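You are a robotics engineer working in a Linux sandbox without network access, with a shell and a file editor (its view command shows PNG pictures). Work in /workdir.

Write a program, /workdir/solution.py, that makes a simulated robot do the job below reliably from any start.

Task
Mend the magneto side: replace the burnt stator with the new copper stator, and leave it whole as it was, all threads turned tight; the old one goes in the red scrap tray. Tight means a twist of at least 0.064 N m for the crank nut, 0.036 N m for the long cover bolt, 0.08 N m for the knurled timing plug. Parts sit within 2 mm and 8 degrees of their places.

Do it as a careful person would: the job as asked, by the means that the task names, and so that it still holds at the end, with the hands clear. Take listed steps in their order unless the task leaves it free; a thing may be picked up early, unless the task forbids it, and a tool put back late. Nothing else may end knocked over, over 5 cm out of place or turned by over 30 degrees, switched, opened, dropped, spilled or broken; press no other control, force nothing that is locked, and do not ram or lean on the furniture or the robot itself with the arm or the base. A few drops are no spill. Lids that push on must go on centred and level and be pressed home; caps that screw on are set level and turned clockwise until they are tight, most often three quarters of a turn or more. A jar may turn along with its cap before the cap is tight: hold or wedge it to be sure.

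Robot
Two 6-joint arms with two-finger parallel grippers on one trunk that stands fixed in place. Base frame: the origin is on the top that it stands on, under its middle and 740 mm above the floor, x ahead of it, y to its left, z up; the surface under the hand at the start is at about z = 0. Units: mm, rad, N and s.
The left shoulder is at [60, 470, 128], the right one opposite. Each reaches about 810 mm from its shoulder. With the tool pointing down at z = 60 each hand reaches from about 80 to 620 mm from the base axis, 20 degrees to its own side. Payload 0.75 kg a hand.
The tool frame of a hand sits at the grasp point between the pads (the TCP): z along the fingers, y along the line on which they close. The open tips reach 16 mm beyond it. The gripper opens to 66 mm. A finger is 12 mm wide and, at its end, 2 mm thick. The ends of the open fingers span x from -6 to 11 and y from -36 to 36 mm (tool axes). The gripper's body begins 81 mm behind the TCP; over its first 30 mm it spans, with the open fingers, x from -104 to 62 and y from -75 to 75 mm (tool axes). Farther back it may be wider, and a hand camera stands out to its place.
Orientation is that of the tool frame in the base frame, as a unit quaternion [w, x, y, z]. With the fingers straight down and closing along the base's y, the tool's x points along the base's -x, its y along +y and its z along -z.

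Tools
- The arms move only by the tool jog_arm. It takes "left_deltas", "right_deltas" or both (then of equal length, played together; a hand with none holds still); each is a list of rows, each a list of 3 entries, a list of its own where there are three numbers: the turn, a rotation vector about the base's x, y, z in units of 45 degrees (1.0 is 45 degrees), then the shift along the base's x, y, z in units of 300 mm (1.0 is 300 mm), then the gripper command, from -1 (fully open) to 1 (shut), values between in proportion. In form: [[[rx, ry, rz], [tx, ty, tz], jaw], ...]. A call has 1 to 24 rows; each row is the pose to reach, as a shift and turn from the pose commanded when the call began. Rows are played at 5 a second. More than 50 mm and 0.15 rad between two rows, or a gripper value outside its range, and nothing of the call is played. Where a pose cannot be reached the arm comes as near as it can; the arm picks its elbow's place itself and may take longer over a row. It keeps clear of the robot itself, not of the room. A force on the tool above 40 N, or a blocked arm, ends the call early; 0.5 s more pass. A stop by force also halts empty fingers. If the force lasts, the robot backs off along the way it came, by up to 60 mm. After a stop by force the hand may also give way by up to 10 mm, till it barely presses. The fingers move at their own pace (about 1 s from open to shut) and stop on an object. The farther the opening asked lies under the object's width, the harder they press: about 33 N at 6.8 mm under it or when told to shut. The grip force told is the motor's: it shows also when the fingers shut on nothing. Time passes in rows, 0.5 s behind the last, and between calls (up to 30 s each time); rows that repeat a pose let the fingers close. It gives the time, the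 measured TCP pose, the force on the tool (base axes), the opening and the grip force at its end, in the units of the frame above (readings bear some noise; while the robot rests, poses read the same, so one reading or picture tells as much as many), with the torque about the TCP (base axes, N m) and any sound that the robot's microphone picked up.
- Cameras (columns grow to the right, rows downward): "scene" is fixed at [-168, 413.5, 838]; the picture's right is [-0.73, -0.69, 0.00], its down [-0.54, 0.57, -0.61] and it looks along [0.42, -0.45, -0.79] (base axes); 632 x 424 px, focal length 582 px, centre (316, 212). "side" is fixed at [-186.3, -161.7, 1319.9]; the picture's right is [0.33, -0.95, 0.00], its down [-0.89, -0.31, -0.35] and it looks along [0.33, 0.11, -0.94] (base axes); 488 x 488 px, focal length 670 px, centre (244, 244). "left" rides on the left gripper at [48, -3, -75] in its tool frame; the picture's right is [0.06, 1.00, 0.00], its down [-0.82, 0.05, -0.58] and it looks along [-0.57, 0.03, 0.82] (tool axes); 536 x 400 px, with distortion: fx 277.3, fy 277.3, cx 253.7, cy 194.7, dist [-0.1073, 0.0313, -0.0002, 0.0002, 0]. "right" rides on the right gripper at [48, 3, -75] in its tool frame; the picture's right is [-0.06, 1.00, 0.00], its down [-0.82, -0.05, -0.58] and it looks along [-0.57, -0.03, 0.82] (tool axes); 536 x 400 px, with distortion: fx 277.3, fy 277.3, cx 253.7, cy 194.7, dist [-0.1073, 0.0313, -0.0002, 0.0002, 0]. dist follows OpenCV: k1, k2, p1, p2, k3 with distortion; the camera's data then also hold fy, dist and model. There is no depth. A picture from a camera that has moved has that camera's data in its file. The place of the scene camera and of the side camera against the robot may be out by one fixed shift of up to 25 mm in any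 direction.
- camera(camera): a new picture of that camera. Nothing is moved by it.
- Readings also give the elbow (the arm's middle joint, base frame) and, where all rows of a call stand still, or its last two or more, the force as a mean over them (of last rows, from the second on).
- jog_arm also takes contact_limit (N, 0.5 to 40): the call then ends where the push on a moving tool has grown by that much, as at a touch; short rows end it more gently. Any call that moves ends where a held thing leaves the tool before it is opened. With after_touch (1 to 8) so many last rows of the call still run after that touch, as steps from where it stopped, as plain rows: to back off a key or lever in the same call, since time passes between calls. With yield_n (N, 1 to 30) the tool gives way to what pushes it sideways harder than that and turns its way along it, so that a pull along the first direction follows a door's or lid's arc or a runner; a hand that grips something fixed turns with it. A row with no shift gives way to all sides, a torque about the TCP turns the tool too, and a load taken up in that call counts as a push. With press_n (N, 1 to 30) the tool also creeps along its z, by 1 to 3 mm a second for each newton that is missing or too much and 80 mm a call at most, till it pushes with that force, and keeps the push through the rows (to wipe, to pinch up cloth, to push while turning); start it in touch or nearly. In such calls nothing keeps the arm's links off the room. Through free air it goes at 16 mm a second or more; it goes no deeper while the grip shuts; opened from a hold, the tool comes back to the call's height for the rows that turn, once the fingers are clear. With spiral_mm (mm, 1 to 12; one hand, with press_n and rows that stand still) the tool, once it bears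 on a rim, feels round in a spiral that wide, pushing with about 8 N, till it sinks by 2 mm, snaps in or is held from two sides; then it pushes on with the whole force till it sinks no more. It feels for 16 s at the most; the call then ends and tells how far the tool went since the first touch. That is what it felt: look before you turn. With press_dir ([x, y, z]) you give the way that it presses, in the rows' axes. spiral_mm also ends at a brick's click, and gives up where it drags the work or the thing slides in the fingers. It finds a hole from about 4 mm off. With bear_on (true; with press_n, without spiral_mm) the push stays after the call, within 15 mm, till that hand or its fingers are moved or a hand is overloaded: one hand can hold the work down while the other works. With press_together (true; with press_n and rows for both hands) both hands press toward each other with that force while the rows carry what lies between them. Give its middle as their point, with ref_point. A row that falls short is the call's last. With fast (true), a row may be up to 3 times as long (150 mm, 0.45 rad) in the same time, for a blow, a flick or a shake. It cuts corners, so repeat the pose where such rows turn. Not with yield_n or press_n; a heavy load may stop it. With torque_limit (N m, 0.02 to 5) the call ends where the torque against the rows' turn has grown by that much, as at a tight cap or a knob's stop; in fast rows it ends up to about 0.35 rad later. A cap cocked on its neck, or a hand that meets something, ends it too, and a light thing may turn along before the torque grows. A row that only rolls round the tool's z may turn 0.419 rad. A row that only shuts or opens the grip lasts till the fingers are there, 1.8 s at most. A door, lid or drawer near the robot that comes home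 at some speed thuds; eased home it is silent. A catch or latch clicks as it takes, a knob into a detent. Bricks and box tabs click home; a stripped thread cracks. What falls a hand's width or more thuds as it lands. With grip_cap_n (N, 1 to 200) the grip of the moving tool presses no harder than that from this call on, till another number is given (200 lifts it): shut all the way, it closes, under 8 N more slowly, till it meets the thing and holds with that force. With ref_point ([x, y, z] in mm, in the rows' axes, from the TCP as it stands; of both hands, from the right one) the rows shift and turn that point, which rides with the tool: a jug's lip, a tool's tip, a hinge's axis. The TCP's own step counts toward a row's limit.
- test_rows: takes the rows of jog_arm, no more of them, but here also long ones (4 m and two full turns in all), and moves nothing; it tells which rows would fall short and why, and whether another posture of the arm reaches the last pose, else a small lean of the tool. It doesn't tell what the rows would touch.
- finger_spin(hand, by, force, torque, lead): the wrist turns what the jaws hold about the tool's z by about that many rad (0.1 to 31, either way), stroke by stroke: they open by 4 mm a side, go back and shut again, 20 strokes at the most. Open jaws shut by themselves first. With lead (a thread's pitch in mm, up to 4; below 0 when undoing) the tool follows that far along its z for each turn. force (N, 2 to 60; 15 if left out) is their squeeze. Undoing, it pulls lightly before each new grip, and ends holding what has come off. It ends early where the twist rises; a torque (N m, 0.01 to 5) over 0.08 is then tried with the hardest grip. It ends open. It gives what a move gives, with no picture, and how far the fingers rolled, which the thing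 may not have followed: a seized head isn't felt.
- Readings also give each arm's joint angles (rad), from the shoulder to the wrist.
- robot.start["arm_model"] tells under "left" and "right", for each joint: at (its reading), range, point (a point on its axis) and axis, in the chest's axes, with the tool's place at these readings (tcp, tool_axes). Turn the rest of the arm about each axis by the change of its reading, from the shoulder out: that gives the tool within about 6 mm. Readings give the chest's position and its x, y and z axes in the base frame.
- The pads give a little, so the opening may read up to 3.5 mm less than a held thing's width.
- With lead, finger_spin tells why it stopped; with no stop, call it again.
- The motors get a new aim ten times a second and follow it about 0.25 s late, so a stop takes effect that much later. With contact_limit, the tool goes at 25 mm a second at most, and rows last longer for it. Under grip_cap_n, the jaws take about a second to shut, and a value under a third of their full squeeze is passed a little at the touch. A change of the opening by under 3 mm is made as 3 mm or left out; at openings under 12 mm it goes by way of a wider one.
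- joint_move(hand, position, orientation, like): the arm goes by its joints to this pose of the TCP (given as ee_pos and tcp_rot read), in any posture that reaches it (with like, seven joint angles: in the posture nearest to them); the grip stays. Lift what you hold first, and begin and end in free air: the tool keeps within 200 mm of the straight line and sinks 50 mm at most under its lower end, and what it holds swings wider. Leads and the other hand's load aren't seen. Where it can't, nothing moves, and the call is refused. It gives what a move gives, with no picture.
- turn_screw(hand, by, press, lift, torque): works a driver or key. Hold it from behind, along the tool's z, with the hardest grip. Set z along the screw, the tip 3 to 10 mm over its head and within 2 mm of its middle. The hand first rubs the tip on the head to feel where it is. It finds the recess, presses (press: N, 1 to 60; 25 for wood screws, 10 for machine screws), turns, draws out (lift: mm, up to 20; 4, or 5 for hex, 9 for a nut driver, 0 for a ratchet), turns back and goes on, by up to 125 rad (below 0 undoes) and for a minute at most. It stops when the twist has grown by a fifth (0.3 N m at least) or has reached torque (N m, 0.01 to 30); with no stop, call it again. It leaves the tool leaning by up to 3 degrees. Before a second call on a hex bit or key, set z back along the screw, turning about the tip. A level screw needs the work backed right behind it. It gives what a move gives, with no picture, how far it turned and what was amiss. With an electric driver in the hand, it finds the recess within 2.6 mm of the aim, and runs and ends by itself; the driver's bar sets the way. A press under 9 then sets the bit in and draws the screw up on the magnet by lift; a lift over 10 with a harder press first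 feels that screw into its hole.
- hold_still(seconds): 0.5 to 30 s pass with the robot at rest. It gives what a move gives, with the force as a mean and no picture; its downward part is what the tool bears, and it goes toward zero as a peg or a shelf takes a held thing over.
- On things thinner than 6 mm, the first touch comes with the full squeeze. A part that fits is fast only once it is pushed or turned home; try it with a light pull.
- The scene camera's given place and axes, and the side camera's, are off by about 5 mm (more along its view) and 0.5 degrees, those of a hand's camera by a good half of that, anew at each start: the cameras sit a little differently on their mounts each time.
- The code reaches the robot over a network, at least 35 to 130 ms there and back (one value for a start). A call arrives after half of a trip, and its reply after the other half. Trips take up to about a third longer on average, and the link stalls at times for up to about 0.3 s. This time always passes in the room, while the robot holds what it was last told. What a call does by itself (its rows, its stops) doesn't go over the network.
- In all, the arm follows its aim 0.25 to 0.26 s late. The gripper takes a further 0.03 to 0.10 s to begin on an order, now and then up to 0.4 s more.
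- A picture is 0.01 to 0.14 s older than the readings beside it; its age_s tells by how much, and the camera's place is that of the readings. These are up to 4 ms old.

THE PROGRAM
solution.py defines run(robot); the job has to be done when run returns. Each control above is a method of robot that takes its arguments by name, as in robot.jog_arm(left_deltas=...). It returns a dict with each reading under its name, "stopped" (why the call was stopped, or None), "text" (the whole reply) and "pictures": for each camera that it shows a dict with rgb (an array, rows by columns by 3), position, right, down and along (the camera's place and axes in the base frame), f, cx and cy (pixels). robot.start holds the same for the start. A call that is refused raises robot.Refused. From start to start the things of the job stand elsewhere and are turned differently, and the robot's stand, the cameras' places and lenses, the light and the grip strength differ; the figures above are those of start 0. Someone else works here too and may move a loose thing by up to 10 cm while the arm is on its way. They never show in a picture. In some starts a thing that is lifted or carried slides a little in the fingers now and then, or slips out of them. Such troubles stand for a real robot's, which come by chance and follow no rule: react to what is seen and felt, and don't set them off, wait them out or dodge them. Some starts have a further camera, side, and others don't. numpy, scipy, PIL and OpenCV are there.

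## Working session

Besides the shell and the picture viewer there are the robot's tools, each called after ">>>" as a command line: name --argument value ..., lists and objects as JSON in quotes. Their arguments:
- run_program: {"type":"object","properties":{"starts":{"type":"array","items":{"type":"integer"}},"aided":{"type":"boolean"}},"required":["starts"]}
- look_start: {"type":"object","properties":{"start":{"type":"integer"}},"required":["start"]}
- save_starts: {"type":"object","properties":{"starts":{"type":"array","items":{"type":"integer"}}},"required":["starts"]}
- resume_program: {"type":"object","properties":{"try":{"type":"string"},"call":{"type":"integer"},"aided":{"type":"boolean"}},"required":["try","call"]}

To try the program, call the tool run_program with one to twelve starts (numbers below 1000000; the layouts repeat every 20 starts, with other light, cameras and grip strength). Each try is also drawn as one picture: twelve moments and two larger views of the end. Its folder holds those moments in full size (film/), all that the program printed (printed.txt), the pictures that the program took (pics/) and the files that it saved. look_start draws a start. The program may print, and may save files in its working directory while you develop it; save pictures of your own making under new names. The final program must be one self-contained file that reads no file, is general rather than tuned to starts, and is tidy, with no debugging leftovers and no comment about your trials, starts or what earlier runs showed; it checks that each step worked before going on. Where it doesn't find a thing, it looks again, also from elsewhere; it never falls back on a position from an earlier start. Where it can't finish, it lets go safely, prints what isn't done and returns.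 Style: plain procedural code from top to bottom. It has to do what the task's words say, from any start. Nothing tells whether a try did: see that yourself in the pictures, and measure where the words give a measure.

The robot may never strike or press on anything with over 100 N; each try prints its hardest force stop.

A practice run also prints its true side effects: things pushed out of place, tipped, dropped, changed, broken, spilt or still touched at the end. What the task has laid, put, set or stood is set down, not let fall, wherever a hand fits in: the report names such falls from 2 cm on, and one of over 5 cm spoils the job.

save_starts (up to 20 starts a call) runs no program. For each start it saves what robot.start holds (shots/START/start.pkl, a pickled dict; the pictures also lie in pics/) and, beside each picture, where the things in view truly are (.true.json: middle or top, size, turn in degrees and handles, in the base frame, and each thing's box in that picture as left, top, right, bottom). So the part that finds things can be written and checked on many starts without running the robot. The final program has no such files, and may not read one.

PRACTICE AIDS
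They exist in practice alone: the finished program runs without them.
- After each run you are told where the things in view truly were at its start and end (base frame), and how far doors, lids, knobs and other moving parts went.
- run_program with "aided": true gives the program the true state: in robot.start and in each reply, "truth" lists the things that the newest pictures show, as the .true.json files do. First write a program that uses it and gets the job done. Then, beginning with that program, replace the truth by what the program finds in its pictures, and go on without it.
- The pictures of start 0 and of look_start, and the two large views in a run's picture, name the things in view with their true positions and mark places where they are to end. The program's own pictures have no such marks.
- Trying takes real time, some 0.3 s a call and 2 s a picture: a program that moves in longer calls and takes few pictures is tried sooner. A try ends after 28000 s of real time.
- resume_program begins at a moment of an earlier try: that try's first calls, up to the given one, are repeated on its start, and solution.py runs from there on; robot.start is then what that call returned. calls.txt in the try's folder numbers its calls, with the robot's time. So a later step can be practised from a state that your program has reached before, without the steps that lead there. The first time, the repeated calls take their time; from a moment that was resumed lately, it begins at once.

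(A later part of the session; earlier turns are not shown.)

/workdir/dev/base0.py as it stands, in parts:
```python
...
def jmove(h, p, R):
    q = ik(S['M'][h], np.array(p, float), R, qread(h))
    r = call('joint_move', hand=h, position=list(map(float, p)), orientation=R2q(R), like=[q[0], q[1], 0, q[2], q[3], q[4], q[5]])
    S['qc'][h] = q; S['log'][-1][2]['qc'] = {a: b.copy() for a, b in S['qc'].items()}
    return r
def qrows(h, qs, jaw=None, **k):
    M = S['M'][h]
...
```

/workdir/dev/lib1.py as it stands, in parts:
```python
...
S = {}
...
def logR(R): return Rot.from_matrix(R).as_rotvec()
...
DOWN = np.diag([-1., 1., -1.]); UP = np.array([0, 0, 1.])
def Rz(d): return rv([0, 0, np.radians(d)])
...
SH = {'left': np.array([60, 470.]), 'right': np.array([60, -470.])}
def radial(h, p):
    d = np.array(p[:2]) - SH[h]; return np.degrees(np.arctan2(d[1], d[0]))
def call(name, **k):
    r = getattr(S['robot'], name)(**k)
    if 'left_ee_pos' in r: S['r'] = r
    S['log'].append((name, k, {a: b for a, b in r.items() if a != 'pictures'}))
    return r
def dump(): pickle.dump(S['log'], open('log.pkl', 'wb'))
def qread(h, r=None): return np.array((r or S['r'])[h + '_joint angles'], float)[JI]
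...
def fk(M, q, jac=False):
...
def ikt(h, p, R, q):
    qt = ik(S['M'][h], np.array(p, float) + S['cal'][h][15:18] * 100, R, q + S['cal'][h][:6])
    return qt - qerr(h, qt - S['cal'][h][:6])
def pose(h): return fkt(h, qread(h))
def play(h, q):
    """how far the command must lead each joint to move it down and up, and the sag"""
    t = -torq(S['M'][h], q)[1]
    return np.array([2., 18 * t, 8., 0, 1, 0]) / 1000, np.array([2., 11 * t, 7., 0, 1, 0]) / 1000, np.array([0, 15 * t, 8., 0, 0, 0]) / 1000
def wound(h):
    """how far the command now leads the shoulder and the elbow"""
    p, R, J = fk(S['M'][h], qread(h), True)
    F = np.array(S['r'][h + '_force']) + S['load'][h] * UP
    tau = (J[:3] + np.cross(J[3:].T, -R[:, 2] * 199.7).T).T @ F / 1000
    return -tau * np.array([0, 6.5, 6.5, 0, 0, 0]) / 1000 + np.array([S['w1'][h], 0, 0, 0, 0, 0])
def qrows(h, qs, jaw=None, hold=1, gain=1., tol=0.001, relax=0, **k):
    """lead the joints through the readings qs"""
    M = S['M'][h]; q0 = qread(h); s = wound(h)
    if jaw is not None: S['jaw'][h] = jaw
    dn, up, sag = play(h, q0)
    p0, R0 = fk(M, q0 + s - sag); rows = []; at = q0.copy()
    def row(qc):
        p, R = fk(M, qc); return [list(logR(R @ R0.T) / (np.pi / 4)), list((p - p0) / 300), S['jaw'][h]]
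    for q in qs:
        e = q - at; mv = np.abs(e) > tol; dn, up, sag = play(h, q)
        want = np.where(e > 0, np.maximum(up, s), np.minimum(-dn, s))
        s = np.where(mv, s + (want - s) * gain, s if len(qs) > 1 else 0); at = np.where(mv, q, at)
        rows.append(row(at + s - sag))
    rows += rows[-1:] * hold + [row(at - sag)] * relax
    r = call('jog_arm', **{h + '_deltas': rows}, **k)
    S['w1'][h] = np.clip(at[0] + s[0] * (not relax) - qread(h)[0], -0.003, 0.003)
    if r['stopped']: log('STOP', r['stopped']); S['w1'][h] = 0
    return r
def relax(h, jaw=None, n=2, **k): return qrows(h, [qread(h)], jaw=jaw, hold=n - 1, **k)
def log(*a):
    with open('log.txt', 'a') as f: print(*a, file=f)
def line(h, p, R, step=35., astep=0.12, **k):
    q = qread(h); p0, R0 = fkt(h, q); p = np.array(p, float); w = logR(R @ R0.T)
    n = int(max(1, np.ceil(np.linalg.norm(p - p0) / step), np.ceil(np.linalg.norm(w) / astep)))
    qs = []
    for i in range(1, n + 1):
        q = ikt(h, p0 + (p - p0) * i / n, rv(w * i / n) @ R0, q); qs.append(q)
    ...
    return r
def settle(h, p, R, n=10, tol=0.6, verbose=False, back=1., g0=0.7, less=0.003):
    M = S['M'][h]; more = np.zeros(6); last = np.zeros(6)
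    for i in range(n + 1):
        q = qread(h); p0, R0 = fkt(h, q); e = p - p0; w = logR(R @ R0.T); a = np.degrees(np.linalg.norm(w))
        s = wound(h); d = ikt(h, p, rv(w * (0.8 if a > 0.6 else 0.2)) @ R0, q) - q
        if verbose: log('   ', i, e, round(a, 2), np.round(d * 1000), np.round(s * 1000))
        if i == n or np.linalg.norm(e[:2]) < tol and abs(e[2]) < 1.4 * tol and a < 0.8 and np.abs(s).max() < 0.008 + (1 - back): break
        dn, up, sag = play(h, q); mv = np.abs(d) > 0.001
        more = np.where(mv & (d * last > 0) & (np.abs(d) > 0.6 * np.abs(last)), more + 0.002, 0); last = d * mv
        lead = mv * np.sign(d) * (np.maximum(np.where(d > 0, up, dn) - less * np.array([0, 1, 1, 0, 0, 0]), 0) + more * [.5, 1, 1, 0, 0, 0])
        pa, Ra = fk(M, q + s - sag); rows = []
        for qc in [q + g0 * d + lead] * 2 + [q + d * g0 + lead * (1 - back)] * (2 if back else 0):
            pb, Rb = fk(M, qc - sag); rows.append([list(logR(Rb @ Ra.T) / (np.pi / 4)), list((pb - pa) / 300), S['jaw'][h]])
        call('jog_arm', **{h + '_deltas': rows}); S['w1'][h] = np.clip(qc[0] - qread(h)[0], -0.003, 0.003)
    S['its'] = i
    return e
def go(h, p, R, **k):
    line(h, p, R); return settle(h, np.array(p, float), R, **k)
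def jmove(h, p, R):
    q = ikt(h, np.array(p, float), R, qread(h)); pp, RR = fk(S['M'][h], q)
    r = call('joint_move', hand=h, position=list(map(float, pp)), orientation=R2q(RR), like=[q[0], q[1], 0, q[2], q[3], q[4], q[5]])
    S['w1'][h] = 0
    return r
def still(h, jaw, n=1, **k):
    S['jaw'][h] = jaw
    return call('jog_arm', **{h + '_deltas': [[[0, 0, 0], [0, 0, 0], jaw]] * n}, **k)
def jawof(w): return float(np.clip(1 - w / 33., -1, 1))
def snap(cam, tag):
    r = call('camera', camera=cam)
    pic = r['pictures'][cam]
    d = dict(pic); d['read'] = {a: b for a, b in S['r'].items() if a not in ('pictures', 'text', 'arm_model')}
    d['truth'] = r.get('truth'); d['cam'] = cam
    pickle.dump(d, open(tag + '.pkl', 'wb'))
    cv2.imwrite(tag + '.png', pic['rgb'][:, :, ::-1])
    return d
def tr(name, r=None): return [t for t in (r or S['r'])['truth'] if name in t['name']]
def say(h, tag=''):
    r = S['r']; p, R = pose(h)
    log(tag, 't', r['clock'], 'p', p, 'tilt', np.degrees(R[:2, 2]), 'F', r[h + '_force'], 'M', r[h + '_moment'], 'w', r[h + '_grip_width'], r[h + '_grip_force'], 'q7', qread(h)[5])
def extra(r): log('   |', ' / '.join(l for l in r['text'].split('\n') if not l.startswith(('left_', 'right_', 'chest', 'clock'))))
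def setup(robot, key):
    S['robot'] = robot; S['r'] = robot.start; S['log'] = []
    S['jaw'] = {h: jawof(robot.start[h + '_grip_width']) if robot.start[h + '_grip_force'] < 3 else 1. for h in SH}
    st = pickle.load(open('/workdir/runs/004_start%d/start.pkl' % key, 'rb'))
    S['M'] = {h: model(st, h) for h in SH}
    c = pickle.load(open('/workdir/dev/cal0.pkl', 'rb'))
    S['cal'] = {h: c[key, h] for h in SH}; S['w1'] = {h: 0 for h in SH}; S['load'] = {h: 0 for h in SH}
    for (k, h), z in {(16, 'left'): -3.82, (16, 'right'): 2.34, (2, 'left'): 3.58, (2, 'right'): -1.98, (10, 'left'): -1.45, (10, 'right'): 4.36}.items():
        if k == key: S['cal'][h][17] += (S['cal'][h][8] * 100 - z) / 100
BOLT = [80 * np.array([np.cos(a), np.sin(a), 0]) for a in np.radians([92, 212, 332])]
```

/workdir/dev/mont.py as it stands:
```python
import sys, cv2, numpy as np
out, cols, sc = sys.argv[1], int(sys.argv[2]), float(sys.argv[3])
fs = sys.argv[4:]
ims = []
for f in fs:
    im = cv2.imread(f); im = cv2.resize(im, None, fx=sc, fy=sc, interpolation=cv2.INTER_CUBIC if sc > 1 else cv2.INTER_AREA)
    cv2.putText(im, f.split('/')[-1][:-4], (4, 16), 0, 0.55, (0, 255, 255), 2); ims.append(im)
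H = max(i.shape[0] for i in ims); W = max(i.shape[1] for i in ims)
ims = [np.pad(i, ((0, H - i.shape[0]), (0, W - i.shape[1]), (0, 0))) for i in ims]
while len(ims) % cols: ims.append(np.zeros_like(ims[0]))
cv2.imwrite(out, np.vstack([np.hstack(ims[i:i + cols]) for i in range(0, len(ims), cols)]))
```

>>> run_program --starts '[16]' --aided true

```text
start 16: the program ran to its end; ended at 1023 s after 665 calls; force stops 0; side effects: none; picture: runs/010_start16/film.png
truly, at the start (base frame, mm): small sprocket middle [270.0, -72.0, 69.0], turned -90.0 degrees; domed magneto cover middle [244.0, 69.0, 94.0], turned -90.0 degrees; neutral switch middle [200.0, -65.0, 64.0], turned -90.0 degrees; copper stator middle [61.0, -233.0, 8.0], turned 158.0 degrees; sprocket collar middle [270.0, -72.0, 81.0], turned -90.0 degrees; long cover bolt middle [316.0, 22.0, 88.0], turned -90.0 degrees; long cover bolt middle [242.0, 140.0, 88.0], turned -90.0 degrees; long cover bolt middle [177.0, 18.0, 88.0], turned -90.0 degrees; knurled timing plug middle [245.0, 60.0, 130.0], turned -90.0 degrees; mag scrap top [210.0, 274.0, 4.0], turned -95.0 degrees; red scrap tray middle [210.0, 274.0, 11.0], turned -95.0 degrees; leaflet middle [513.0, -98.0, 133.0], turned -88.0 degrees
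truly, at the end (base frame, mm): small sprocket middle [270.0, -72.0, 69.0], turned -90.0 degrees; domed magneto cover middle [244.0, 69.0, 94.0], turned -90.0 degrees; oil seal middle [270.0, -72.0, 55.0], turned -90.0 degrees; neutral switch middle [200.0, -65.0, 64.0], turned -90.0 degrees; copper stator middle [61.0, -233.0, 8.0], turned 158.0 degrees; sprocket collar middle [270.0, -72.0, 81.0], turned -90.0 degrees; long cover bolt middle [316.0, 22.0, 88.0], turned -90.0 degrees; long cover bolt middle [242.0, 140.0, 88.0], turned -90.0 degrees; long cover bolt middle [177.0, 18.0, 88.0], turned -90.0 degrees; knurled timing plug middle [245.0, 60.0, 130.0], turned -90.0 degrees; mag scrap top [210.0, 274.0, 4.0], turned -95.0 degrees; red scrap tray middle [210.0, 274.0, 11.0], turned -95.0 degrees; leaflet middle [513.0, -98.0, 133.0], turned -88.0 degrees
```

```bash
cd /workdir; cat runs/010_start16/log.txt
```

```text
    0 [ 0.68 -0.45  0.94] 0.36 [-1.  2. -5.  1.  3. -2.] [-2.  2. -2.  0.  0.  0.]
    1 [ 0.42 -0.02 -0.56] 0.24 [-1.  0.  1.  1. -2. -1.] [-1.  3.  3.  0.  0.  0.]
{} [1.16 1.22 7.29 0.82 1.14 0.78 1.06] [ 2.88  5.12 10.    3.9   3.77  3.42  3.77] [1, 10, 7, 10, 10, 10, 10, 10, 10, 10, 7, 10, 3, 0, 5, 10, 0, 10, 10, 10, 0]
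    0 [-0.3  -0.3  -0.31] 0.31 [ 1.  1. -1. -0.  1.  1.] [ 1. -6.  9.  0.  0.  0.]
    1 [-0.46  0.06 -0.31] 0.42 [ 1.  0.  1. -0.  0.  1.] [  1.  -1. -11.   0.   0.   0.]
    2 [-0.38 -0.12 -0.01] 0.37 [ 1.  1. -1. -0.  2.  1.] [1. 1. 8. 0. 0. 0.]
{'less': 0.0} [1.23 1.11 6.19 0.89 1.09 0.92 1.06] [ 2.19  2.71 10.    2.5   3.92  2.1   3.32] [2, 5, 3, 8, 3, 10, 10, 4, 10, 9, 10, 9, 0, 2, 10, 10, 10, 0, 5, 10, 0]
    0 [ 0.92 -2.41  2.26] 0.29 [  0.  11. -25.  -0.  13.   1.] [ -1.   7. -12.   0.   0.   0.]
    1 [ 0.08 -0.64  3.15] 0.73 [ 1. -5. -3. -1. -2.  3.] [  0.  10. -11.   0.   0.   0.]
    2 [ 0.08 -0.64  3.15] 0.73 [ 1. -5. -3. -1. -2.  3.] [  0. -23.  -9.   0.   0.   0.]
    3 [-0.68  0.03  2.68] 0.53 [ 1. -2. -7.  0.  7. -0.] [  0. -18.  -6.   0.   0.   0.]
    4 [-0.51 -0.33  2.68] 0.62 [ 1. -4. -2.  1. -0. -4.] [  3. -17.  -9.   0.   0.   0.]
    5 [-0.42 -0.51  2.68] 0.66 [ 1. -4. -2.  1. -1. -4.] [  1. -13. -11.   0.   0.   0.]
    6 [-0.15 -1.09  0.52] 0.58 [ 1.  3. -6.  0.  1.  0.] [  1. -20. -13.   0.   0.   0.]
    7 [0.54 0.62 3.28] 0.76 [-1. -9.  3. -1. -4.  2.] [ 1.  7. -6.  0.  0.  0.]
    8 [ 1.09 -0.53  2.61] 0.65 [-1. -2. -5. -1. -1.  2.] [ -3. -24.   5.   0.   0.   0.]
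    9 [-0.13 -0.2   0.53] 0.32 [ 0. -0. -1. -0.  1.  0.] [ -2. -11. -12.   0.   0.   0.]
{'back': 0.0} [1.25 1.64 5.1  0.49 0.62 0.68 0.59] [ 2.58  3.55 10.    1.19  2.19  1.32  1.83] [9, 1, 10, 10, 5, 3, 5, 3, 2, 1, 10, 4, 10, 2, 10, 5, 6, 3, 2, 3, 3]
    0 [-1.59  1.    0.54] 0.27 [ 2. -5.  6. -0.  0.  2.] [ 3. -5.  4.  0.  0.  0.]
    1 [-1.49  0.84  0.62] 0.39 [ 2. -5.  4. -0.  1.  1.] [ 2. -9. 10.  0.  0.  0.]
    2 [-0.59  0.94  0.62] 0.23 [ 0. -3.  3. -0.  1. -0.] [  1. -12.  -2.   0.   0.   0.]
    3 [ 0.09 -0.15  2.42] 0.22 [ 0. -0. -8. -0.  7. -0.] [ 0. -6.  4.  0.  0.  0.]
    4 [ 0.09 -0.15  2.42] 0.22 [ 0. -0. -8. -0.  7. -0.] [ 0.  1. -5.  0.  0.  0.]
    5 [ 0.17 -0.27  1.22] 0.26 [ 0.  0. -5. -0.  3. -0.] [ 0. -2.  1.  0.  0.  0.]
    6 [-0.88 -0.14 -0.28] 0.25 [ 2. -1.  3. -0. -2.  1.] [ 2.  3. -6.  0.  0.  0.]
    7 [-0.08  0.12 -0.28] 0.18 [ 0. -1.  2. -0. -2. -0.] [ 0. -9.  7.  0.  0.  0.]
{'back': 0.5, 'g0': 0.5} [1.05 1.44 5.05 0.43 0.55 0.54 0.66] [ 2.07  6.07 10.    0.78  1.62  1.02  1.62] [7, 0, 8, 8, 0, 8, 8, 10, 10, 1, 10, 9, 3, 1, 4, 1, 4, 5, 2, 0, 7]
```

```bash
cd /workdir; sed -i 's/back=1., g0=0.7/back=.5, g0=0.5/; s/n=10, tol=0.6/n=10, tol=0.7/' dev/lib1.py; cat >> dev/lib1.py <<'E'
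def show(name, d): log('   T', [(t['name'][-6:], t['centre'], t['yaw'], t['tilt']) for t in tr(name, d) if 'centre' in t])
E
cat > /tmp/p.py <<'E'
def run(robot):
    setup(robot, 16); E = np.array([245, 60, 0.]); h = 'left'
    jmove('right', [250, -380, 280], DOWN)
    b = E + BOLT[0]; R = Rz(radial(h, b)) @ DOWN
    line(h, b + 170 * UP, R, jaw=jawof(22))
    go(h, b + 148 * UP, R); say(h)
    go(h, b + 134.5 * UP, R); say(h); snap(h, 'a2')
    r = relax(h, 1., 3, grip_cap_n=15); say(h); extra(r); d = snap(h, 'a3'); show('bolt', d)
    for i in range(5):
        r = call('finger_spin', hand=h, by=-6., force=20, lead=-1.); say(h); extra(r); d = snap(h, 'b%d' % i); show('bolt', d)
    dump()
E
cat dev/lib1.py /tmp/p.py > solution.py
```

```text
(no output)
```

>>> run_program --starts '[16]' --aided true

```text
start 16: the program ran to its end; ended at 232 s after 20 calls; force stops 0; side effects: mag cover is still touched; mag bolt is still touched; picture: runs/011_start16/film.png
truly, at the start (base frame, mm): small sprocket middle [270.0, -72.0, 69.0], turned -90.0 degrees; domed magneto cover middle [244.0, 69.0, 94.0], turned -90.0 degrees; neutral switch middle [200.0, -65.0, 64.0], turned -90.0 degrees; copper stator middle [61.0, -233.0, 8.0], turned 158.0 degrees; sprocket collar middle [270.0, -72.0, 81.0], turned -90.0 degrees; long cover bolt middle [316.0, 22.0, 88.0], turned -90.0 degrees; long cover bolt middle [242.0, 140.0, 88.0], turned -90.0 degrees; long cover bolt middle [177.0, 18.0, 88.0], turned -90.0 degrees; knurled timing plug middle [245.0, 60.0, 130.0], turned -90.0 degrees; mag scrap top [210.0, 274.0, 4.0], turned -95.0 degrees; red scrap tray middle [210.0, 274.0, 11.0], turned -95.0 degrees; leaflet middle [513.0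, -98.0, 133.0], turned -88.0 degrees
truly, at the end (base frame, mm): small sprocket middle [270.0, -72.0, 69.0], turned -90.0 degrees; domed magneto cover middle [244.0, 69.0, 94.0], turned -90.0 degrees; oil seal middle [270.0, -72.0, 55.0], turned -90.0 degrees; neutral switch middle [200.0, -65.0, 64.0], turned -90.0 degrees; copper stator middle [61.0, -233.0, 8.0], turned 158.0 degrees; sprocket collar middle [270.0, -72.0, 81.0], turned -90.0 degrees; long cover bolt middle [316.0, 22.0, 88.0], turned -90.0 degrees; long cover bolt middle [242.0, 140.0, 89.0], turned 49.0 degrees; long cover bolt middle [177.0, 18.0, 88.0], turned -90.0 degrees; knurled timing plug middle [245.0, 60.0, 130.0], turned -90.0 degrees; mag scrap top [210.0, 274.0, 4.0], turned -95.0 degrees; red scrap tray middle [210.0, 274.0, 11.0], turned -95.0 degrees; leaflet middle [513.0, -98.0, 133.0], turned -88.0 degrees
```

```bash
cd /workdir; cat runs/011_start16/log.txt; python3 dev/mont.py /tmp/m.png 3 1 runs/011_start16/{a2,a3,b0,b1,b2,b4}.png; tail -14 runs/011_start16/calls.txt
```

```text
 t 7.2 p [241.8  139.66 147.52] tilt [0.17 0.15] F [0.8, -0.3, -1.8] M [0.06, 0.11, -0.01] w 21.7 0.0 q7 0.019
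 t 11.2 p [241.83 139.97 134.37] tilt [ 0.13 -0.13] F [2.3, -3.0, 3.1] M [-0.05, 0.1, 0.02] w 21.7 0.1 q7 0.023
 t 12.6 p [242.49 140.33 134.37] tilt [ 0.13 -0.13] F [-4.1, 10.1, -0.1] M [-0.32, -0.14, -0.06] w 10.4 14.9 q7 0.023
   | left joints allow a turn about the tool's z of: [2.967, -2.967]
   T [('r bolt', [316.0, 22.0, 88.0], -90.0, 0), ('r bolt', [242.0, 140.0, 88.0], -90.0, 0), ('r bolt', [177.0, 18.0, 88.0], -90.0, 0)]
 t 92.8 p [243.27 139.46 131.05] tilt [-0.26 -0.76] F [-0.1, -2.0, 1.4] M [0.18, 0.06, -0.02] w 66.0 0.0 q7 3.049
   | fingers rolled: -4.608 / strokes: 4
   T [('r bolt', [316.0, 22.0, 88.0], -90.0, 0), ('r bolt', [242.0, 140.0, 88.0], 135.0, 0), ('r bolt', [177.0, 18.0, 88.0], -90.0, 0)]
 t 166.5 p [242.34 140.75 131.26] tilt [-0.9  -0.81] F [0.3, -1.9, 0.3] M [0.22, 0.01, -0.05] w 65.7 0.1 q7 2.683
   | fingers rolled: -4.154 / strokes: 3
   T [('r bolt', [316.0, 22.0, 88.0], -90.0, 0), ('r bolt', [242.0, 140.0, 89.0], 13.0, 0), ('r bolt', [177.0, 18.0, 88.0], -90.0, 0)]
 t 227.0 p [243.4  141.45 129.91] tilt [-1.61 -0.36] F [-0.9, 0.8, 2.4] M [0.07, 0.01, -0.08] w 14.6 17.6 q7 3.033
   | fingers rolled: -0.506 / strokes: 1 / stopped: the grip shut on nothing
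   T [('r bolt', [316.0, 22.0, 88.0], -90.0, 0), ('r bolt', [242.0, 140.0, 89.0], 49.0, 0), ('r bolt', [177.0, 18.0, 88.0], -90.0, 0)]
 t 229.3 p [243.4  141.45 130.66] tilt [-1.56 -0.46] F [-0.8, 1.9, 2.4] M [0.14, 0.0, -0.06] w 14.6 17.2 q7 3.033
   | fingers rolled: 0.0 / strokes: 0 / stopped: the jaws are shut, and hold nothing
   T [('r bolt', [316.0, 22.0, 88.0], -90.0, 0), ('r bolt', [242.0, 140.0, 89.0], 49.0, 0), ('r bolt', [177.0, 18.0, 88.0], -90.0, 0)]
 t 231.6 p [243.4  141.45 130.66] tilt [-1.56 -0.46] F [-0.8, 1.4, 2.8] M [0.12, -0.01, -0.1] w 14.6 17.3 q7 3.033
   | fingers rolled: 0.0 / strokes: 0 / stopped: the jaws are shut, and hold nothing
   T [('r bolt', [316.0, 22.0, 88.0], -90.0, 0), ('r bolt', [242.0, 140.0, 89.0], 49.0, 0), ('r bolt', [177.0, 18.0, 88.0], -90.0, 0)]
7 11.2 s jog_arm
8 11.3 s camera
9 12.6 s jog_arm
10 12.7 s camera
11 92.8 s finger_spin
12 92.9 s camera
13 166.5 s finger_spin
14 166.7 s camera
15 227.0 s finger_spin
16 227.1 s camera
17 229.3 s finger_spin
18 229.4 s camera
19 231.6 s finger_spin
20 231.7 s camera
```

View /tmp/m.png

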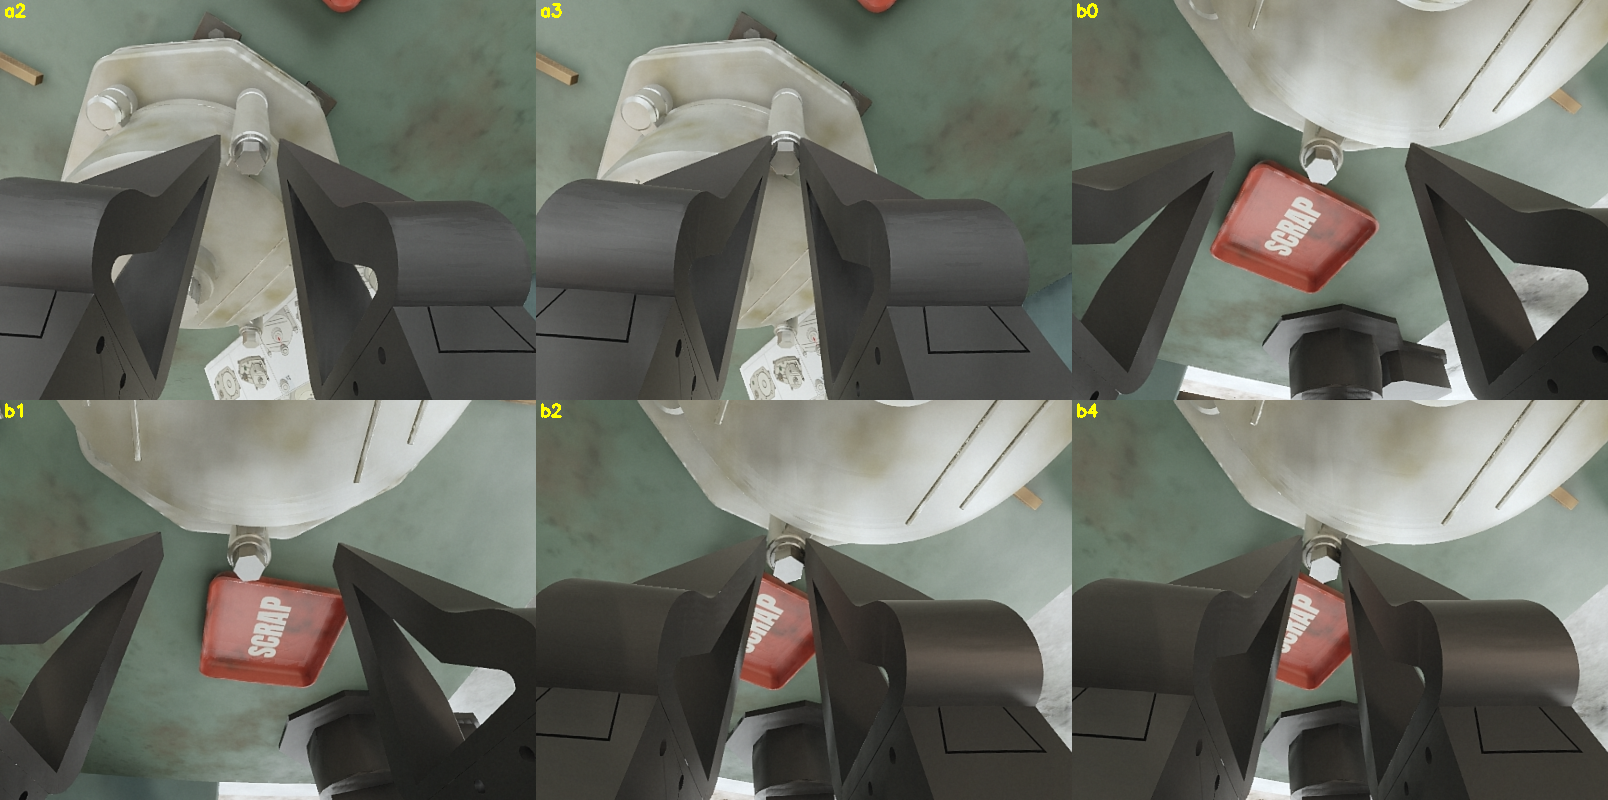

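```bash
cd /workdir; python3 - <<'E'
s=open('dev/lib1.py').read()
a=s.index('def wound('); b=s.index('def log(')
s=s[:a]+'''def wound(h):
    q = qread(h); return S['qc'][h] - q + play(h, q)[2]
def send(h, qcs, jaw=None, **k):
    M = S['M'][h]
    if jaw is not None: S['jaw'][h] = jaw
    p0, R0 = fk(M, S['qc'][h]); rows = []
    for qc in qcs:
        p, R = fk(M, qc); rows.append([list(logR(R @ R0.T) / (np.pi / 4)), list((p - p0) / 300), S['jaw'][h]])
    r = call('jog_arm', **{h + '_deltas': rows}, **k)
    S['qc'][h] = np.array(qcs[-1])
    if r['stopped']:
        log('STOP', r['stopped']); S['qc'][h] = qread(h) - play(h, qread(h))[2]
    S['log'][-1][2]['qc'] = {a: b.copy() for a, b in S['qc'].items()}
    return r
def qrows(h, qs, jaw=None, hold=1, gain=1., tol=0.001, relax=1, **k):
    """lead the joints through the readings qs"""
    at = qread(h); s = wound(h); rows = []
    for q in qs:
        e = q - at; mv = np.abs(e) > tol; dn, up, sag = play(h, q)
        s = np.where(mv, np.where(e > 0, up, -dn), s * 0.5); at = np.where(mv, q, at)
        rows.append(at + s - sag)
    return send(h, rows + rows[-1:] * hold + [at + s * 0.5 - sag] * relax, jaw, **k)
def roll(h, q7, jaw=None, step=0.4, **k):
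    qc = S['qc'][h].copy(); d = q7 - qc[5]; n = int(max(1, np.ceil(abs(d) / step)))
    if jaw is not None: S['jaw'][h] = jaw
    ax = fk(S['M'][h], qc, True)[2][3:, 5]
    r = call('jog_arm', **{h + '_deltas': [[list(ax * d * (i + 1) / n / (np.pi / 4)), [0, 0, 0], S['jaw'][h]] for i in range(n)]}, **k)
    S['qc'][h][5] = qread(h)[5] if r['stopped'] else q7
    if r['stopped']: log('STOP', r['stopped'])
    S['log'][-1][2]['qc'] = {a: b.copy() for a, b in S['qc'].items()}
    return r
'''+s[b:]
a=s.index('        pa, Ra = fk(M, q + s - sag)'); b=s.index("    S['its'] = i")
s=s[:a]+'''        send(h, [q + g0 * d + lead - sag] * 2 + [q + g0 * d + lead * (1 - back) - sag] * 2)
'''+s[b:]
s=s.replace("    S['w1'][h] = 0\n    return r\ndef still","    S['qc'][h] = q; S['log'][-1][2]['qc'] = {a: b.copy() for a, b in S['qc'].items()}\n    return r\ndef still")
s=s.replace("S['w1'] = {h: 0 for h in SH};","S['qc'] = {h: qread(h) - play(h, qread(h))[2] for h in SH};")
s=s.replace("def setup(robot, key):","def setup(robot, key, resume=None):")
s=s.replace("BOLT = [80","""    if resume:
        L = pickle.load(open('/workdir/runs/%s/log.pkl' % resume[0], 'rb'))[:resume[1]]; S['log'] = L
        S['qc'] = [l[2]['qc'] for l in L if 'qc' in l[2]][-1]; S['qc'] = {a: b.copy() for a, b in S['qc'].items()}
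        for h in SH:
            j = [l[1][h + '_deltas'][-1][2] for l in L if h + '_deltas' in l[1]]; S['jaw'][h] = j[-1] if j else -1.
        S['r'] = [l[2] for l in L if 'left_ee_pos' in l[2]][-1]
BOLT = [80""")
open('dev/lib1.py','w').write(s)
E
cat > /tmp/p.py <<'E'
def upright(h, p, q7):
    """tool-down orientation at p that has the last joint at q7"""
    sg = 1 if h == 'left' else -1
    R = Rz(radial(h, p)) @ DOWN; q = ikt(h, p, R, qread(h) * [1, 1, 1, 1, 1, 0])
    ax = fk(S['M'][h], q, True)[2][3:, 5]
    return Rz(np.degrees(q7 - q[5]) * np.sign(ax[2])) @ R
def run(robot):
    setup(robot, 16); E = np.array([245, 60, 0.]); h = 'left'
    jmove('right', [250, -380, 280], DOWN)
    b = E + BOLT[0]; R = upright(h, b + 140 * UP, -2.7)
    jmove(h, b + 200 * UP, R)
    line(h, b + 150 * UP, R, jaw=jawof(20))
    z = 135
    for i in range(11):
        go(h, b + z * UP, R); say(h, 'set')
        still(h, 1., 1, grip_cap_n=25); say(h, 'shut')
        r = roll(h, 2.7); say(h, 'rolled'); d = snap(h, 'b%d' % i); show('bolt', d)
        z += 0.85
        still(h, jawof(20)); roll(h, -2.7); say(h, 'back')
    dump()
E
cat dev/lib1.py /tmp/p.py > solution.py
```

```text
(no output)
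```

>>> run_program --starts '[16]' --aided true

```text
start 16: the program ran to its end; ended at 176 s after 101 calls; force stops 0; side effects: none; picture: runs/012_start16/film.png
truly, at the start (base frame, mm): small sprocket middle [270.0, -72.0, 69.0], turned -90.0 degrees; domed magneto cover middle [244.0, 69.0, 94.0], turned -90.0 degrees; neutral switch middle [200.0, -65.0, 64.0], turned -90.0 degrees; copper stator middle [61.0, -233.0, 8.0], turned 158.0 degrees; sprocket collar middle [270.0, -72.0, 81.0], turned -90.0 degrees; long cover bolt middle [316.0, 22.0, 88.0], turned -90.0 degrees; long cover bolt middle [242.0, 140.0, 88.0], turned -90.0 degrees; long cover bolt middle [177.0, 18.0, 88.0], turned -90.0 degrees; knurled timing plug middle [245.0, 60.0, 130.0], turned -90.0 degrees; mag scrap top [210.0, 274.0, 4.0], turned -95.0 degrees; red scrap tray middle [210.0, 274.0, 11.0], turned -95.0 degrees; leaflet middle [513.0, -98.0, 133.0], turned -88.0 degrees
truly, at the end (base frame, mm): small sprocket middle [270.0, -72.0, 69.0], turned -90.0 degrees; domed magneto cover middle [244.0, 69.0, 94.0], turned -90.0 degrees; oil seal middle [270.0, -72.0, 55.0], turned -90.0 degrees; neutral switch middle [200.0, -65.0, 64.0], turned -90.0 degrees; copper stator middle [61.0, -233.0, 8.0], turned 158.0 degrees; sprocket collar middle [270.0, -72.0, 81.0], turned -90.0 degrees; long cover bolt middle [316.0, 22.0, 88.0], turned -90.0 degrees; long cover bolt middle [242.0, 140.0, 94.0], turned -27.0 degrees; long cover bolt middle [177.0, 18.0, 88.0], turned -90.0 degrees; knurled timing plug middle [245.0, 60.0, 130.0], turned -90.0 degrees; mag scrap top [210.0, 274.0, 4.0], turned -95.0 degrees; red scrap tray middle [210.0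, 274.0, 11.0], turned -95.0 degrees; leaflet middle [513.0, -98.0, 133.0], turned -88.0 degrees
```

```bash
cd /workdir; cat runs/012_start16/log.txt | sed "s/('r bolt', \[316.0, 22.0, 88.0\], -90.0, 0), //; s/, ('r bolt', \[177.0, 18.0, 88.0\], -90.0, 0)//"; python3 dev/mont.py /tmp/m.png 3 1 runs/012_start16/{b0,b2,b4,b6,b8,b10}.png
```

```text
set t 15.3 p [242.04 140.12 135.06] tilt [0.06 0.19] F [-0.5, 1.0, 0.8] M [0.11, 0.0, -0.06] w 20.7 0.1 q7 -2.695
shut t 16.8 p [242.71 140.48 135.06] tilt [0.06 0.19] F [-0.1, 0.4, 1.3] M [0.1, 0.05, -0.01] w 9.1 23.3 q7 -2.693
rolled t 20.8 p [242.49 139.79 136.39] tilt [0.25 0.04] F [-0.5, 0.7, 3.6] M [0.23, 0.17, -0.02] w 9.0 23.8 q7 2.702
   T [('r bolt', [242.0, 140.0, 88.0], -149.0, 0)]
back t 25.5 p [241.73 139.51 135.81] tilt [0.22 0.02] F [-3.0, 3.4, -0.7] M [-0.24, -0.19, -0.04] w 20.0 0.1 q7 -2.697
set t 39.9 p [242.28 139.67 135.7 ] tilt [ 0.28 -0.21] F [0.1, 0.7, -1.7] M [-0.08, -0.09, 0.02] w 20.0 0.1 q7 -2.702
shut t 41.2 p [243.12 140.12 135.7 ] tilt [ 0.33 -0.18] F [0.0, 0.4, -0.6] M [0.03, -0.04, -0.05] w 9.0 22.6 q7 -2.702
rolled t 44.9 p [242.46 139.83 136.08] tilt [ 0.39 -0.22] F [1.0, -0.2, 1.4] M [0.23, 0.06, -0.01] w 9.0 22.8 q7 2.695
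   T [('r bolt', [242.0, 140.0, 89.0], 151.0, 0)]
back t 49.5 p [242.28 139.68 136.08] tilt [ 0.31 -0.26] F [0.9, -2.0, 1.5] M [0.27, 0.13, -0.01] w 20.0 0.1 q7 -2.695
set t 52.2 p [242.63 139.82 136.39] tilt [ 0.07 -0.06] F [3.1, -6.0, 0.0] M [0.17, 0.25, 0.04] w 20.0 0.0 q7 -2.7
shut t 53.4 p [242.63 139.82 136.39] tilt [ 0.07 -0.06] F [-1.3, 3.7, -2.0] M [-0.34, -0.21, -0.04] w 9.0 22.7 q7 -2.7
rolled t 56.9 p [242.3  139.71 137.14] tilt [-0.03 -0.25] F [5.6, -8.9, 5.5] M [0.3, 0.33, 0.06] w 9.0 23.2 q7 2.688
   T [('r bolt', [242.0, 140.0, 90.0], 91.0, 0)]
back t 61.9 p [242.02 140.12 136.37] tilt [-0.07 -0.27] F [0.4, -1.0, -0.7] M [-0.08, -0.08, -0.02] w 20.0 0.1 q7 -2.695
set t 67.6 p [241.6  140.13 137.07] tilt [-0.15  0.34] F [1.0, -2.1, -2.0] M [0.06, 0.1, 0.04] w 20.0 0.1 q7 -2.698
shut t 68.8 p [242.87 140.18 137.65] tilt [0.01 0.29] F [0.4, 0.5, 0.0] M [-0.12, 0.02, 0.0] w 9.0 22.5 q7 -2.698
rolled t 72.3 p [242.53 140.09 139.16] tilt [0.05 0.06] F [2.0, -4.5, 1.3] M [0.07, 0.0, -0.02] w 9.0 22.8 q7 2.691
   T [('r bolt', [242.0, 140.0, 91.0], 31.0, 0)]
back t 77.8 p [242.38 139.5  139.16] tilt [ 0.17 -0.01] F [1.5, -2.3, -1.4] M [0.0, 0.08, 0.0] w 20.0 0.1 q7 -2.693
set t 80.5 p [242.19 139.85 139.16] tilt [0.12 0.09] F [-3.1, 7.4, -5.3] M [-0.27, -0.21, -0.05] w 20.0 0.1 q7 -2.695
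shut t 81.7 p [242.36 139.95 139.16] tilt [0.16 0.12] F [-1.2, 2.4, -0.1] M [-0.13, -0.08, 0.01] w 9.0 22.7 q7 -2.695
rolled t 85.7 p [242.37 139.6  139.74] tilt [0.18 0.06] F [1.6, -3.4, 4.5] M [0.31, 0.34, 0.0] w 9.0 23.4 q7 2.698
   T [('r bolt', [242.0, 140.0, 92.0], -29.0, 0)]
back t 91.0 p [242.83 138.67 140.12] tilt [ 0.31 -0.26] F [0.5, -2.6, 1.7] M [0.24, 0.22, 0.03] w 20.0 0.0 q7 -2.691
set t 93.7 p [242.24 140.54 138.96] tilt [-0.01  0.09] F [-5.6, 7.3, -3.3] M [-0.26, -0.25, -0.01] w 20.0 0.2 q7 -2.697
shut t 95.0 p [242.25 140.53 138.58] tilt [-0.04  0.14] F [-1.4, 4.9, -0.5] M [-0.27, -0.23, -0.04] w 9.0 23.2 q7 -2.697
rolled t 98.4 p [242.77 140.46 139.54] tilt [0.15 0.11] F [-1.6, 3.6, 0.1] M [-0.25, -0.22, -0.04] w 9.0 22.0 q7 2.691
   T [('r bolt', [242.0, 140.0, 93.0], -89.0, 0)]
back t 103.6 p [242.68 139.73 140.12] tilt [ 0.07 -0.06] F [0.3, 0.7, 2.5] M [0.23, 0.24, 0.03] w 20.0 0.2 q7 -2.693
set t 104.8 p [242.51 140.04 139.54] tilt [ 0.05 -0.01] F [2.4, -3.9, 1.7] M [0.08, 0.16, 0.03] w 20.0 0.1 q7 -2.693
shut t 106.3 p [242.51 140.04 139.54] tilt [ 0.05 -0.01] F [2.1, -2.2, -0.1] M [0.13, 0.09, -0.01] w 9.0 22.6 q7 -2.698
rolled t 109.8 p [242.7  139.79 140.12] tilt [ 0.11 -0.04] F [-2.8, 5.2, 0.3] M [-0.06, -0.01, 0.03] w 9.0 23.1 q7 2.69
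   T [('r bolt', [242.0, 140.0, 93.0], -149.0, 0)]
back t 114.6 p [242.81 139.48 140.41] tilt [ 0.1  -0.11] F [1.2, -1.8, 1.0] M [0.24, 0.15, 0.0] w 20.0 0.0 q7 -2.693
set t 115.9 p [242.43 140.18 140.41] tilt [-0.01  0.09] F [2.4, -7.7, -1.9] M [0.12, 0.21, 0.04] w 20.0 0.0 q7 -2.697
shut t 117.2 p [242.77 140.37 140.41] tilt [0.09 0.14] F [3.0, -3.1, -0.2] M [0.06, 0.14, 0.03] w 9.0 22.7 q7 -2.697
rolled t 120.6 p [242.24 140.62 141.16] tilt [0.03 0.11] F [-1.6, 3.9, -0.2] M [-0.21, -0.1, 0.01] w 9.0 22.7 q7 2.693
   T [('r bolt', [242.0, 140.0, 94.0], 150.0, 0)]
back t 125.4 p [242.47 140.92 141.16] tilt [0.06 0.2 ] F [2.3, -3.6, -0.1] M [0.14, 0.12, -0.01] w 20.0 0.0 q7 -2.697
set t 137.0 p [242.08 140.06 141.92] tilt [ 0.2  -0.06] F [0.2, -0.6, 0.0] M [0.13, 0.12, 0.06] w 20.0 0.1 q7 -2.698
shut t 138.5 p [243.01 139.93 142.5 ] tilt [ 0.25 -0.16] F [-2.2, 4.3, -0.3] M [-0.14, -0.12, 0.0] w 9.0 22.3 q7 -2.7
rolled t 141.9 p [242.35 139.62 142.5 ] tilt [ 0.09 -0.25] F [1.4, 0.0, 1.1] M [0.26, 0.17, 0.05] w 9.0 22.6 q7 2.695
   T [('r bolt', [242.0, 140.0, 94.0], 94.0, 0)]
back t 146.6 p [243.34 140.11 142.5 ] tilt [ 0.25 -0.16] F [0.8, -0.8, -0.7] M [-0.02, 0.1, 0.03] w 20.0 0.1 q7 -2.693
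set t 153.6 p [242.38 140.29 142.87] tilt [ 0.1  -0.11] F [5.0, -8.7, 3.1] M [0.28, 0.26, 0.0] w 20.0 0.1 q7 -2.698
shut t 154.9 p [242.38 140.29 142.87] tilt [ 0.1  -0.11] F [0.7, -3.9, -0.6] M [-0.24, -0.17, 0.02] w 9.0 23.0 q7 -2.698
rolled t 158.3 p [242.73 140.53 142.87] tilt [ 0.23 -0.04] F [3.7, -6.4, 0.5] M [-0.11, 0.09, 0.07] w 9.0 22.8 q7 2.697
   T [('r bolt', [242.0, 140.0, 94.0], 34.0, 0)]
back t 163.5 p [242.19 140.63 143.05] tilt [ 0.13 -0.16] F [0.7, -2.8, -0.1] M [0.14, -0.03, -0.03] w 20.0 0.0 q7 -2.695
set t 166.2 p [242.36 140.32 143.63] tilt [ 0.15 -0.21] F [-1.5, 3.9, -0.7] M [0.07, -0.01, 0.01] w 20.0 0.1 q7 -2.704
shut t 167.4 p [242.36 140.32 143.63] tilt [ 0.15 -0.21] F [-2.1, 3.0, -0.4] M [0.1, 0.05, -0.01] w 9.0 23.1 q7 -2.704
rolled t 170.9 p [242.28 140.56 143.45] tilt [0.08 0.01] F [-2.3, 3.8, 1.2] M [-0.22, 0.0, 0.0] w 9.0 22.8 q7 2.693
   T [('r bolt', [242.0, 140.0, 94.0], -27.0, 0)]
back t 175.9 p [242.71 139.67 144.03] tilt [ 0.15 -0.21] F [0.2, 1.3, -0.1] M [0.3, 0.08, 0.01] w 20.0 0.0 q7 -2.697
```

```bash
cd /workdir; cat >> dev/lib1.py <<'E'
def upright(h, p, q7):
    """tool-down orientation at p that has the last joint at q7"""
    R = Rz(radial(h, p)) @ DOWN; q = ikt(h, p, R, qread(h) * [1, 1, 1, 1, 1, 0])
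    ax = fk(S['M'][h], q, True)[2][3:, 5]
    return Rz(np.degrees(q7 - q[5]) * np.sign(ax[2])) @ R
def unscrew(h, b, z, n, w, lead=0.85, cap=25, name='bolt'):
    sg = 1 if h == 'left' else -1
    R = upright(h, b + z * UP, -2.7 * sg)
    roll(h, -2.7 * sg, jaw=jawof(w)); line(h, b + (z + 45) * UP, R); line(h, b + (z + 15) * UP, R)
    for i in range(n):
        go(h, b + (z + i * lead) * UP, R, tol=1.)
        still(h, 1., 1, grip_cap_n=cap); r = roll(h, 2.7 * sg); say(h, 'rolled')
        if i < n - 1: still(h, jawof(w)); roll(h, -2.7 * sg)
def rise(h, dz, **k):
    p, R = pose(h); return line(h, p + dz * UP, R, **k)
E
cat > /tmp/p.py <<'E'
def run(robot):
    setup(robot, 16, ('012_start16', 101)); E = np.array([245, 60, 0.]); h = 'left'
    rise(h, 45)
    for b in BOLT[1:]:
        unscrew(h, E + b, 135, 9, 20); still(h, jawof(20)); rise(h, 45)
    d = snap(h, 'c0'); show('', d)
    R = upright(h, E + 140 * UP, 0); roll(h, 0, jaw=jawof(44))
    line(h, E + 185 * UP, R); go(h, E + 160 * UP, R); go(h, E + 144 * UP, R); say(h); snap(h, 'c1')
    still(h, 1., 1, grip_cap_n=200); say(h)
    for i in range(4):
        r = line(h, E + (144 + 5 * (i + 1)) * UP, R); say(h, 'lift'); extra(r); d = snap(h, 'd%d' % i); show('cover', d); show('plug', d)
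    dump()
E
cat dev/lib1.py /tmp/p.py > solution.py
```

```text
(no output)
```

>>> resume_program --try "012_start16" --call 101 --aided true

```text
start 16: the program ran to its end; ended at 412 s after 125 calls; force stops 0; side effects: mag plug is still touched; picture: runs/013_start16/film.png
truly, at the start (base frame, mm): small sprocket middle [270.0, -72.0, 69.0], turned -90.0 degrees; domed magneto cover middle [244.0, 69.0, 94.0], turned -90.0 degrees; neutral switch middle [200.0, -65.0, 64.0], turned -90.0 degrees; copper stator middle [61.0, -233.0, 8.0], turned 158.0 degrees; sprocket collar middle [270.0, -72.0, 81.0], turned -90.0 degrees; long cover bolt middle [316.0, 22.0, 88.0], turned -90.0 degrees; long cover bolt middle [242.0, 140.0, 88.0], turned -90.0 degrees; long cover bolt middle [177.0, 18.0, 88.0], turned -90.0 degrees; knurled timing plug middle [245.0, 60.0, 130.0], turned -90.0 degrees; mag scrap top [210.0, 274.0, 4.0], turned -95.0 degrees; red scrap tray middle [210.0, 274.0, 11.0], turned -95.0 degrees; leaflet middle [513.0, -98.0, 133.0], turned -88.0 degrees
truly, at the end (base frame, mm): small sprocket middle [270.0, -72.0, 69.0], turned -90.0 degrees; domed magneto cover middle [243.0, 71.0, 107.0], turned -90.0 degrees; oil seal middle [270.0, -72.0, 55.0], turned -90.0 degrees; neutral switch middle [200.0, -65.0, 64.0], turned -90.0 degrees; copper stator middle [61.0, -233.0, 8.0], turned 158.0 degrees; sprocket collar middle [270.0, -72.0, 81.0], turned -90.0 degrees; long cover bolt middle [314.0, 25.0, 100.0], turned 92.0 degrees; long cover bolt middle [242.0, 141.0, 101.0], turned -27.0 degrees; long cover bolt middle [176.0, 19.0, 101.0], turned 67.0 degrees; knurled timing plug middle [244.0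, 62.0, 143.0], turned -90.0 degrees; mag scrap top [210.0, 274.0, 4.0], turned -95.0 degrees; red scrap tray middle [210.0, 274.0, 11.0], turned -95.0 degrees; leaflet middle [513.0, -98.0, 133.0], turned -88.0 degrees
```

```bash
cd /workdir; tail -22 runs/013_start16/log.txt; python3 dev/mont.py /tmp/m.png 3 1 runs/013_start16/{c0,c1,d3}.png; head -3 runs/013_start16/calls.txt; tail -3 runs/013_start16/calls.txt
```

```text
rolled t 364.4 p [315.58  23.22 140.3 ] tilt [-0.13  0.16] F [3.0, -4.1, 3.7] M [-0.19, -0.03, 0.0] w 9.0 23.2 q7 2.695
rolled t 375.3 p [315.62  21.85 141.5 ] tilt [ 0.13 -0.08] F [3.1, -3.4, 2.4] M [0.31, 0.14, 0.0] w 9.0 23.0 q7 2.69
rolled t 389.0 p [315.23  22.55 141.5 ] tilt [0.02 0.12] F [-1.9, 4.1, -0.4] M [-0.22, -0.24, 0.02] w 9.0 23.1 q7 2.693
   T [('rocket', [270.0, -72.0, 69.0], -90.0, 0), (' cover', [244.0, 69.0, 94.0], -90.0, 0), ('switch', [200.0, -65.0, 64.0], -90.0, 0), ('stator', [61.0, -233.0, 8.0], 158.0, 0), ('collar', [270.0, -72.0, 81.0], -90.0, 0), ('r bolt', [315.0, 23.0, 94.0], 92.0, 0), ('r bolt', [242.0, 140.0, 94.0], -27.0, 0), ('r bolt', [177.0, 17.0, 94.0], 76.0, 0), ('g plug', [245.0, 60.0, 130.0], -90.0, 0), ('eaflet', [513.0, -98.0, 133.0], -88.0, 0), ('p tray', [210.0, 274.0, 11.0], -95.0, 0)]
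 t 404.9 p [245.59  60.03 144.1 ] tilt [ 0.06 -0.01] F [-3.6, 7.0, -1.3] M [-0.21, -0.06, -0.01] w 43.9 0.1 q7 0.002
 t 406.3 p [245.69  59.81 144.39] tilt [ 0.08 -0.06] F [-2.1, 5.4, 0.7] M [-0.2, -0.04, -0.03] w 28.3 32.7 q7 0.002
lift t 407.6 p [245.49  60.27 147.66] tilt [-0.03  0.2 ] F [1.4, -3.4, -5.2] M [-0.06, 0.0, 0.02] w 28.3 33.0 q7 0.002
   | left joints allow a turn about the tool's z of: [2.967, -2.967]
   T [(' cover', [244.0, 69.0, 97.0], -90.0, 0), ('r bolt', [315.0, 23.0, 94.0], 92.0, 0), ('r bolt', [242.0, 140.0, 94.0], -27.0, 0), ('r bolt', [177.0, 18.0, 94.0], 75.0, 0)]
   T [('g plug', [245.0, 60.0, 133.0], -90.0, 0)]
lift t 409.0 p [245.57  61.07 149.74] tilt [-0.05  0.51] F [0.3, 0.1, -9.3] M [-0.38, -0.2, -0.01] w 28.3 32.5 q7 0.002
   | left joints allow a turn about the tool's z of: [2.967, -2.967]
   T [(' cover', [244.0, 70.0, 100.0], -90.0, 0), ('r bolt', [315.0, 23.0, 94.0], 91.0, 0), ('r bolt', [242.0, 141.0, 94.0], -27.0, 0), ('r bolt', [177.0, 18.0, 94.0], 73.0, 0)]
   T [('g plug', [245.0, 61.0, 135.0], -90.0, 0)]
lift t 410.4 p [244.88  61.64 152.73] tilt [-0.29  0.78] F [4.0, -7.7, -7.2] M [0.08, -0.1, -0.04] w 28.3 33.5 q7 -0.003
   | left joints allow a turn about the tool's z of: [2.967, -2.967]
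   T [(' cover', [244.0, 71.0, 103.0], -90.0, 1), ('r bolt', [315.0, 24.0, 96.0], 91.0, 0), ('r bolt', [242.0, 141.0, 97.0], -27.0, 1), ('r bolt', [177.0, 19.0, 96.0], 67.0, 1)]
   T [('g plug', [245.0, 62.0, 139.0], -90.0, 1)]
lift t 411.8 p [244.6   61.28 157.5 ] tilt [-0.37  0.68] F [-1.9, 3.2, -12.3] M [-0.27, -0.25, 0.0] w 28.3 33.2 q7 -0.003
   | left joints allow a turn about the tool's z of: [2.967, -2.967]
   T [(' cover', [243.0, 71.0, 107.0], -90.0, 1), ('r bolt', [314.0, 25.0, 100.0], 92.0, 1), ('r bolt', [242.0, 141.0, 101.0], -27.0, 1), ('r bolt', [176.0, 19.0, 101.0], 67.0, 1)]
   T [('g plug', [244.0, 62.0, 143.0], -90.0, 1)]
1 1.9 s joint_move
2 5.4 s joint_move
3 6.8 s jog_arm
224 410.5 s camera
225 411.8 s jog_arm
226 411.9 s camera
```

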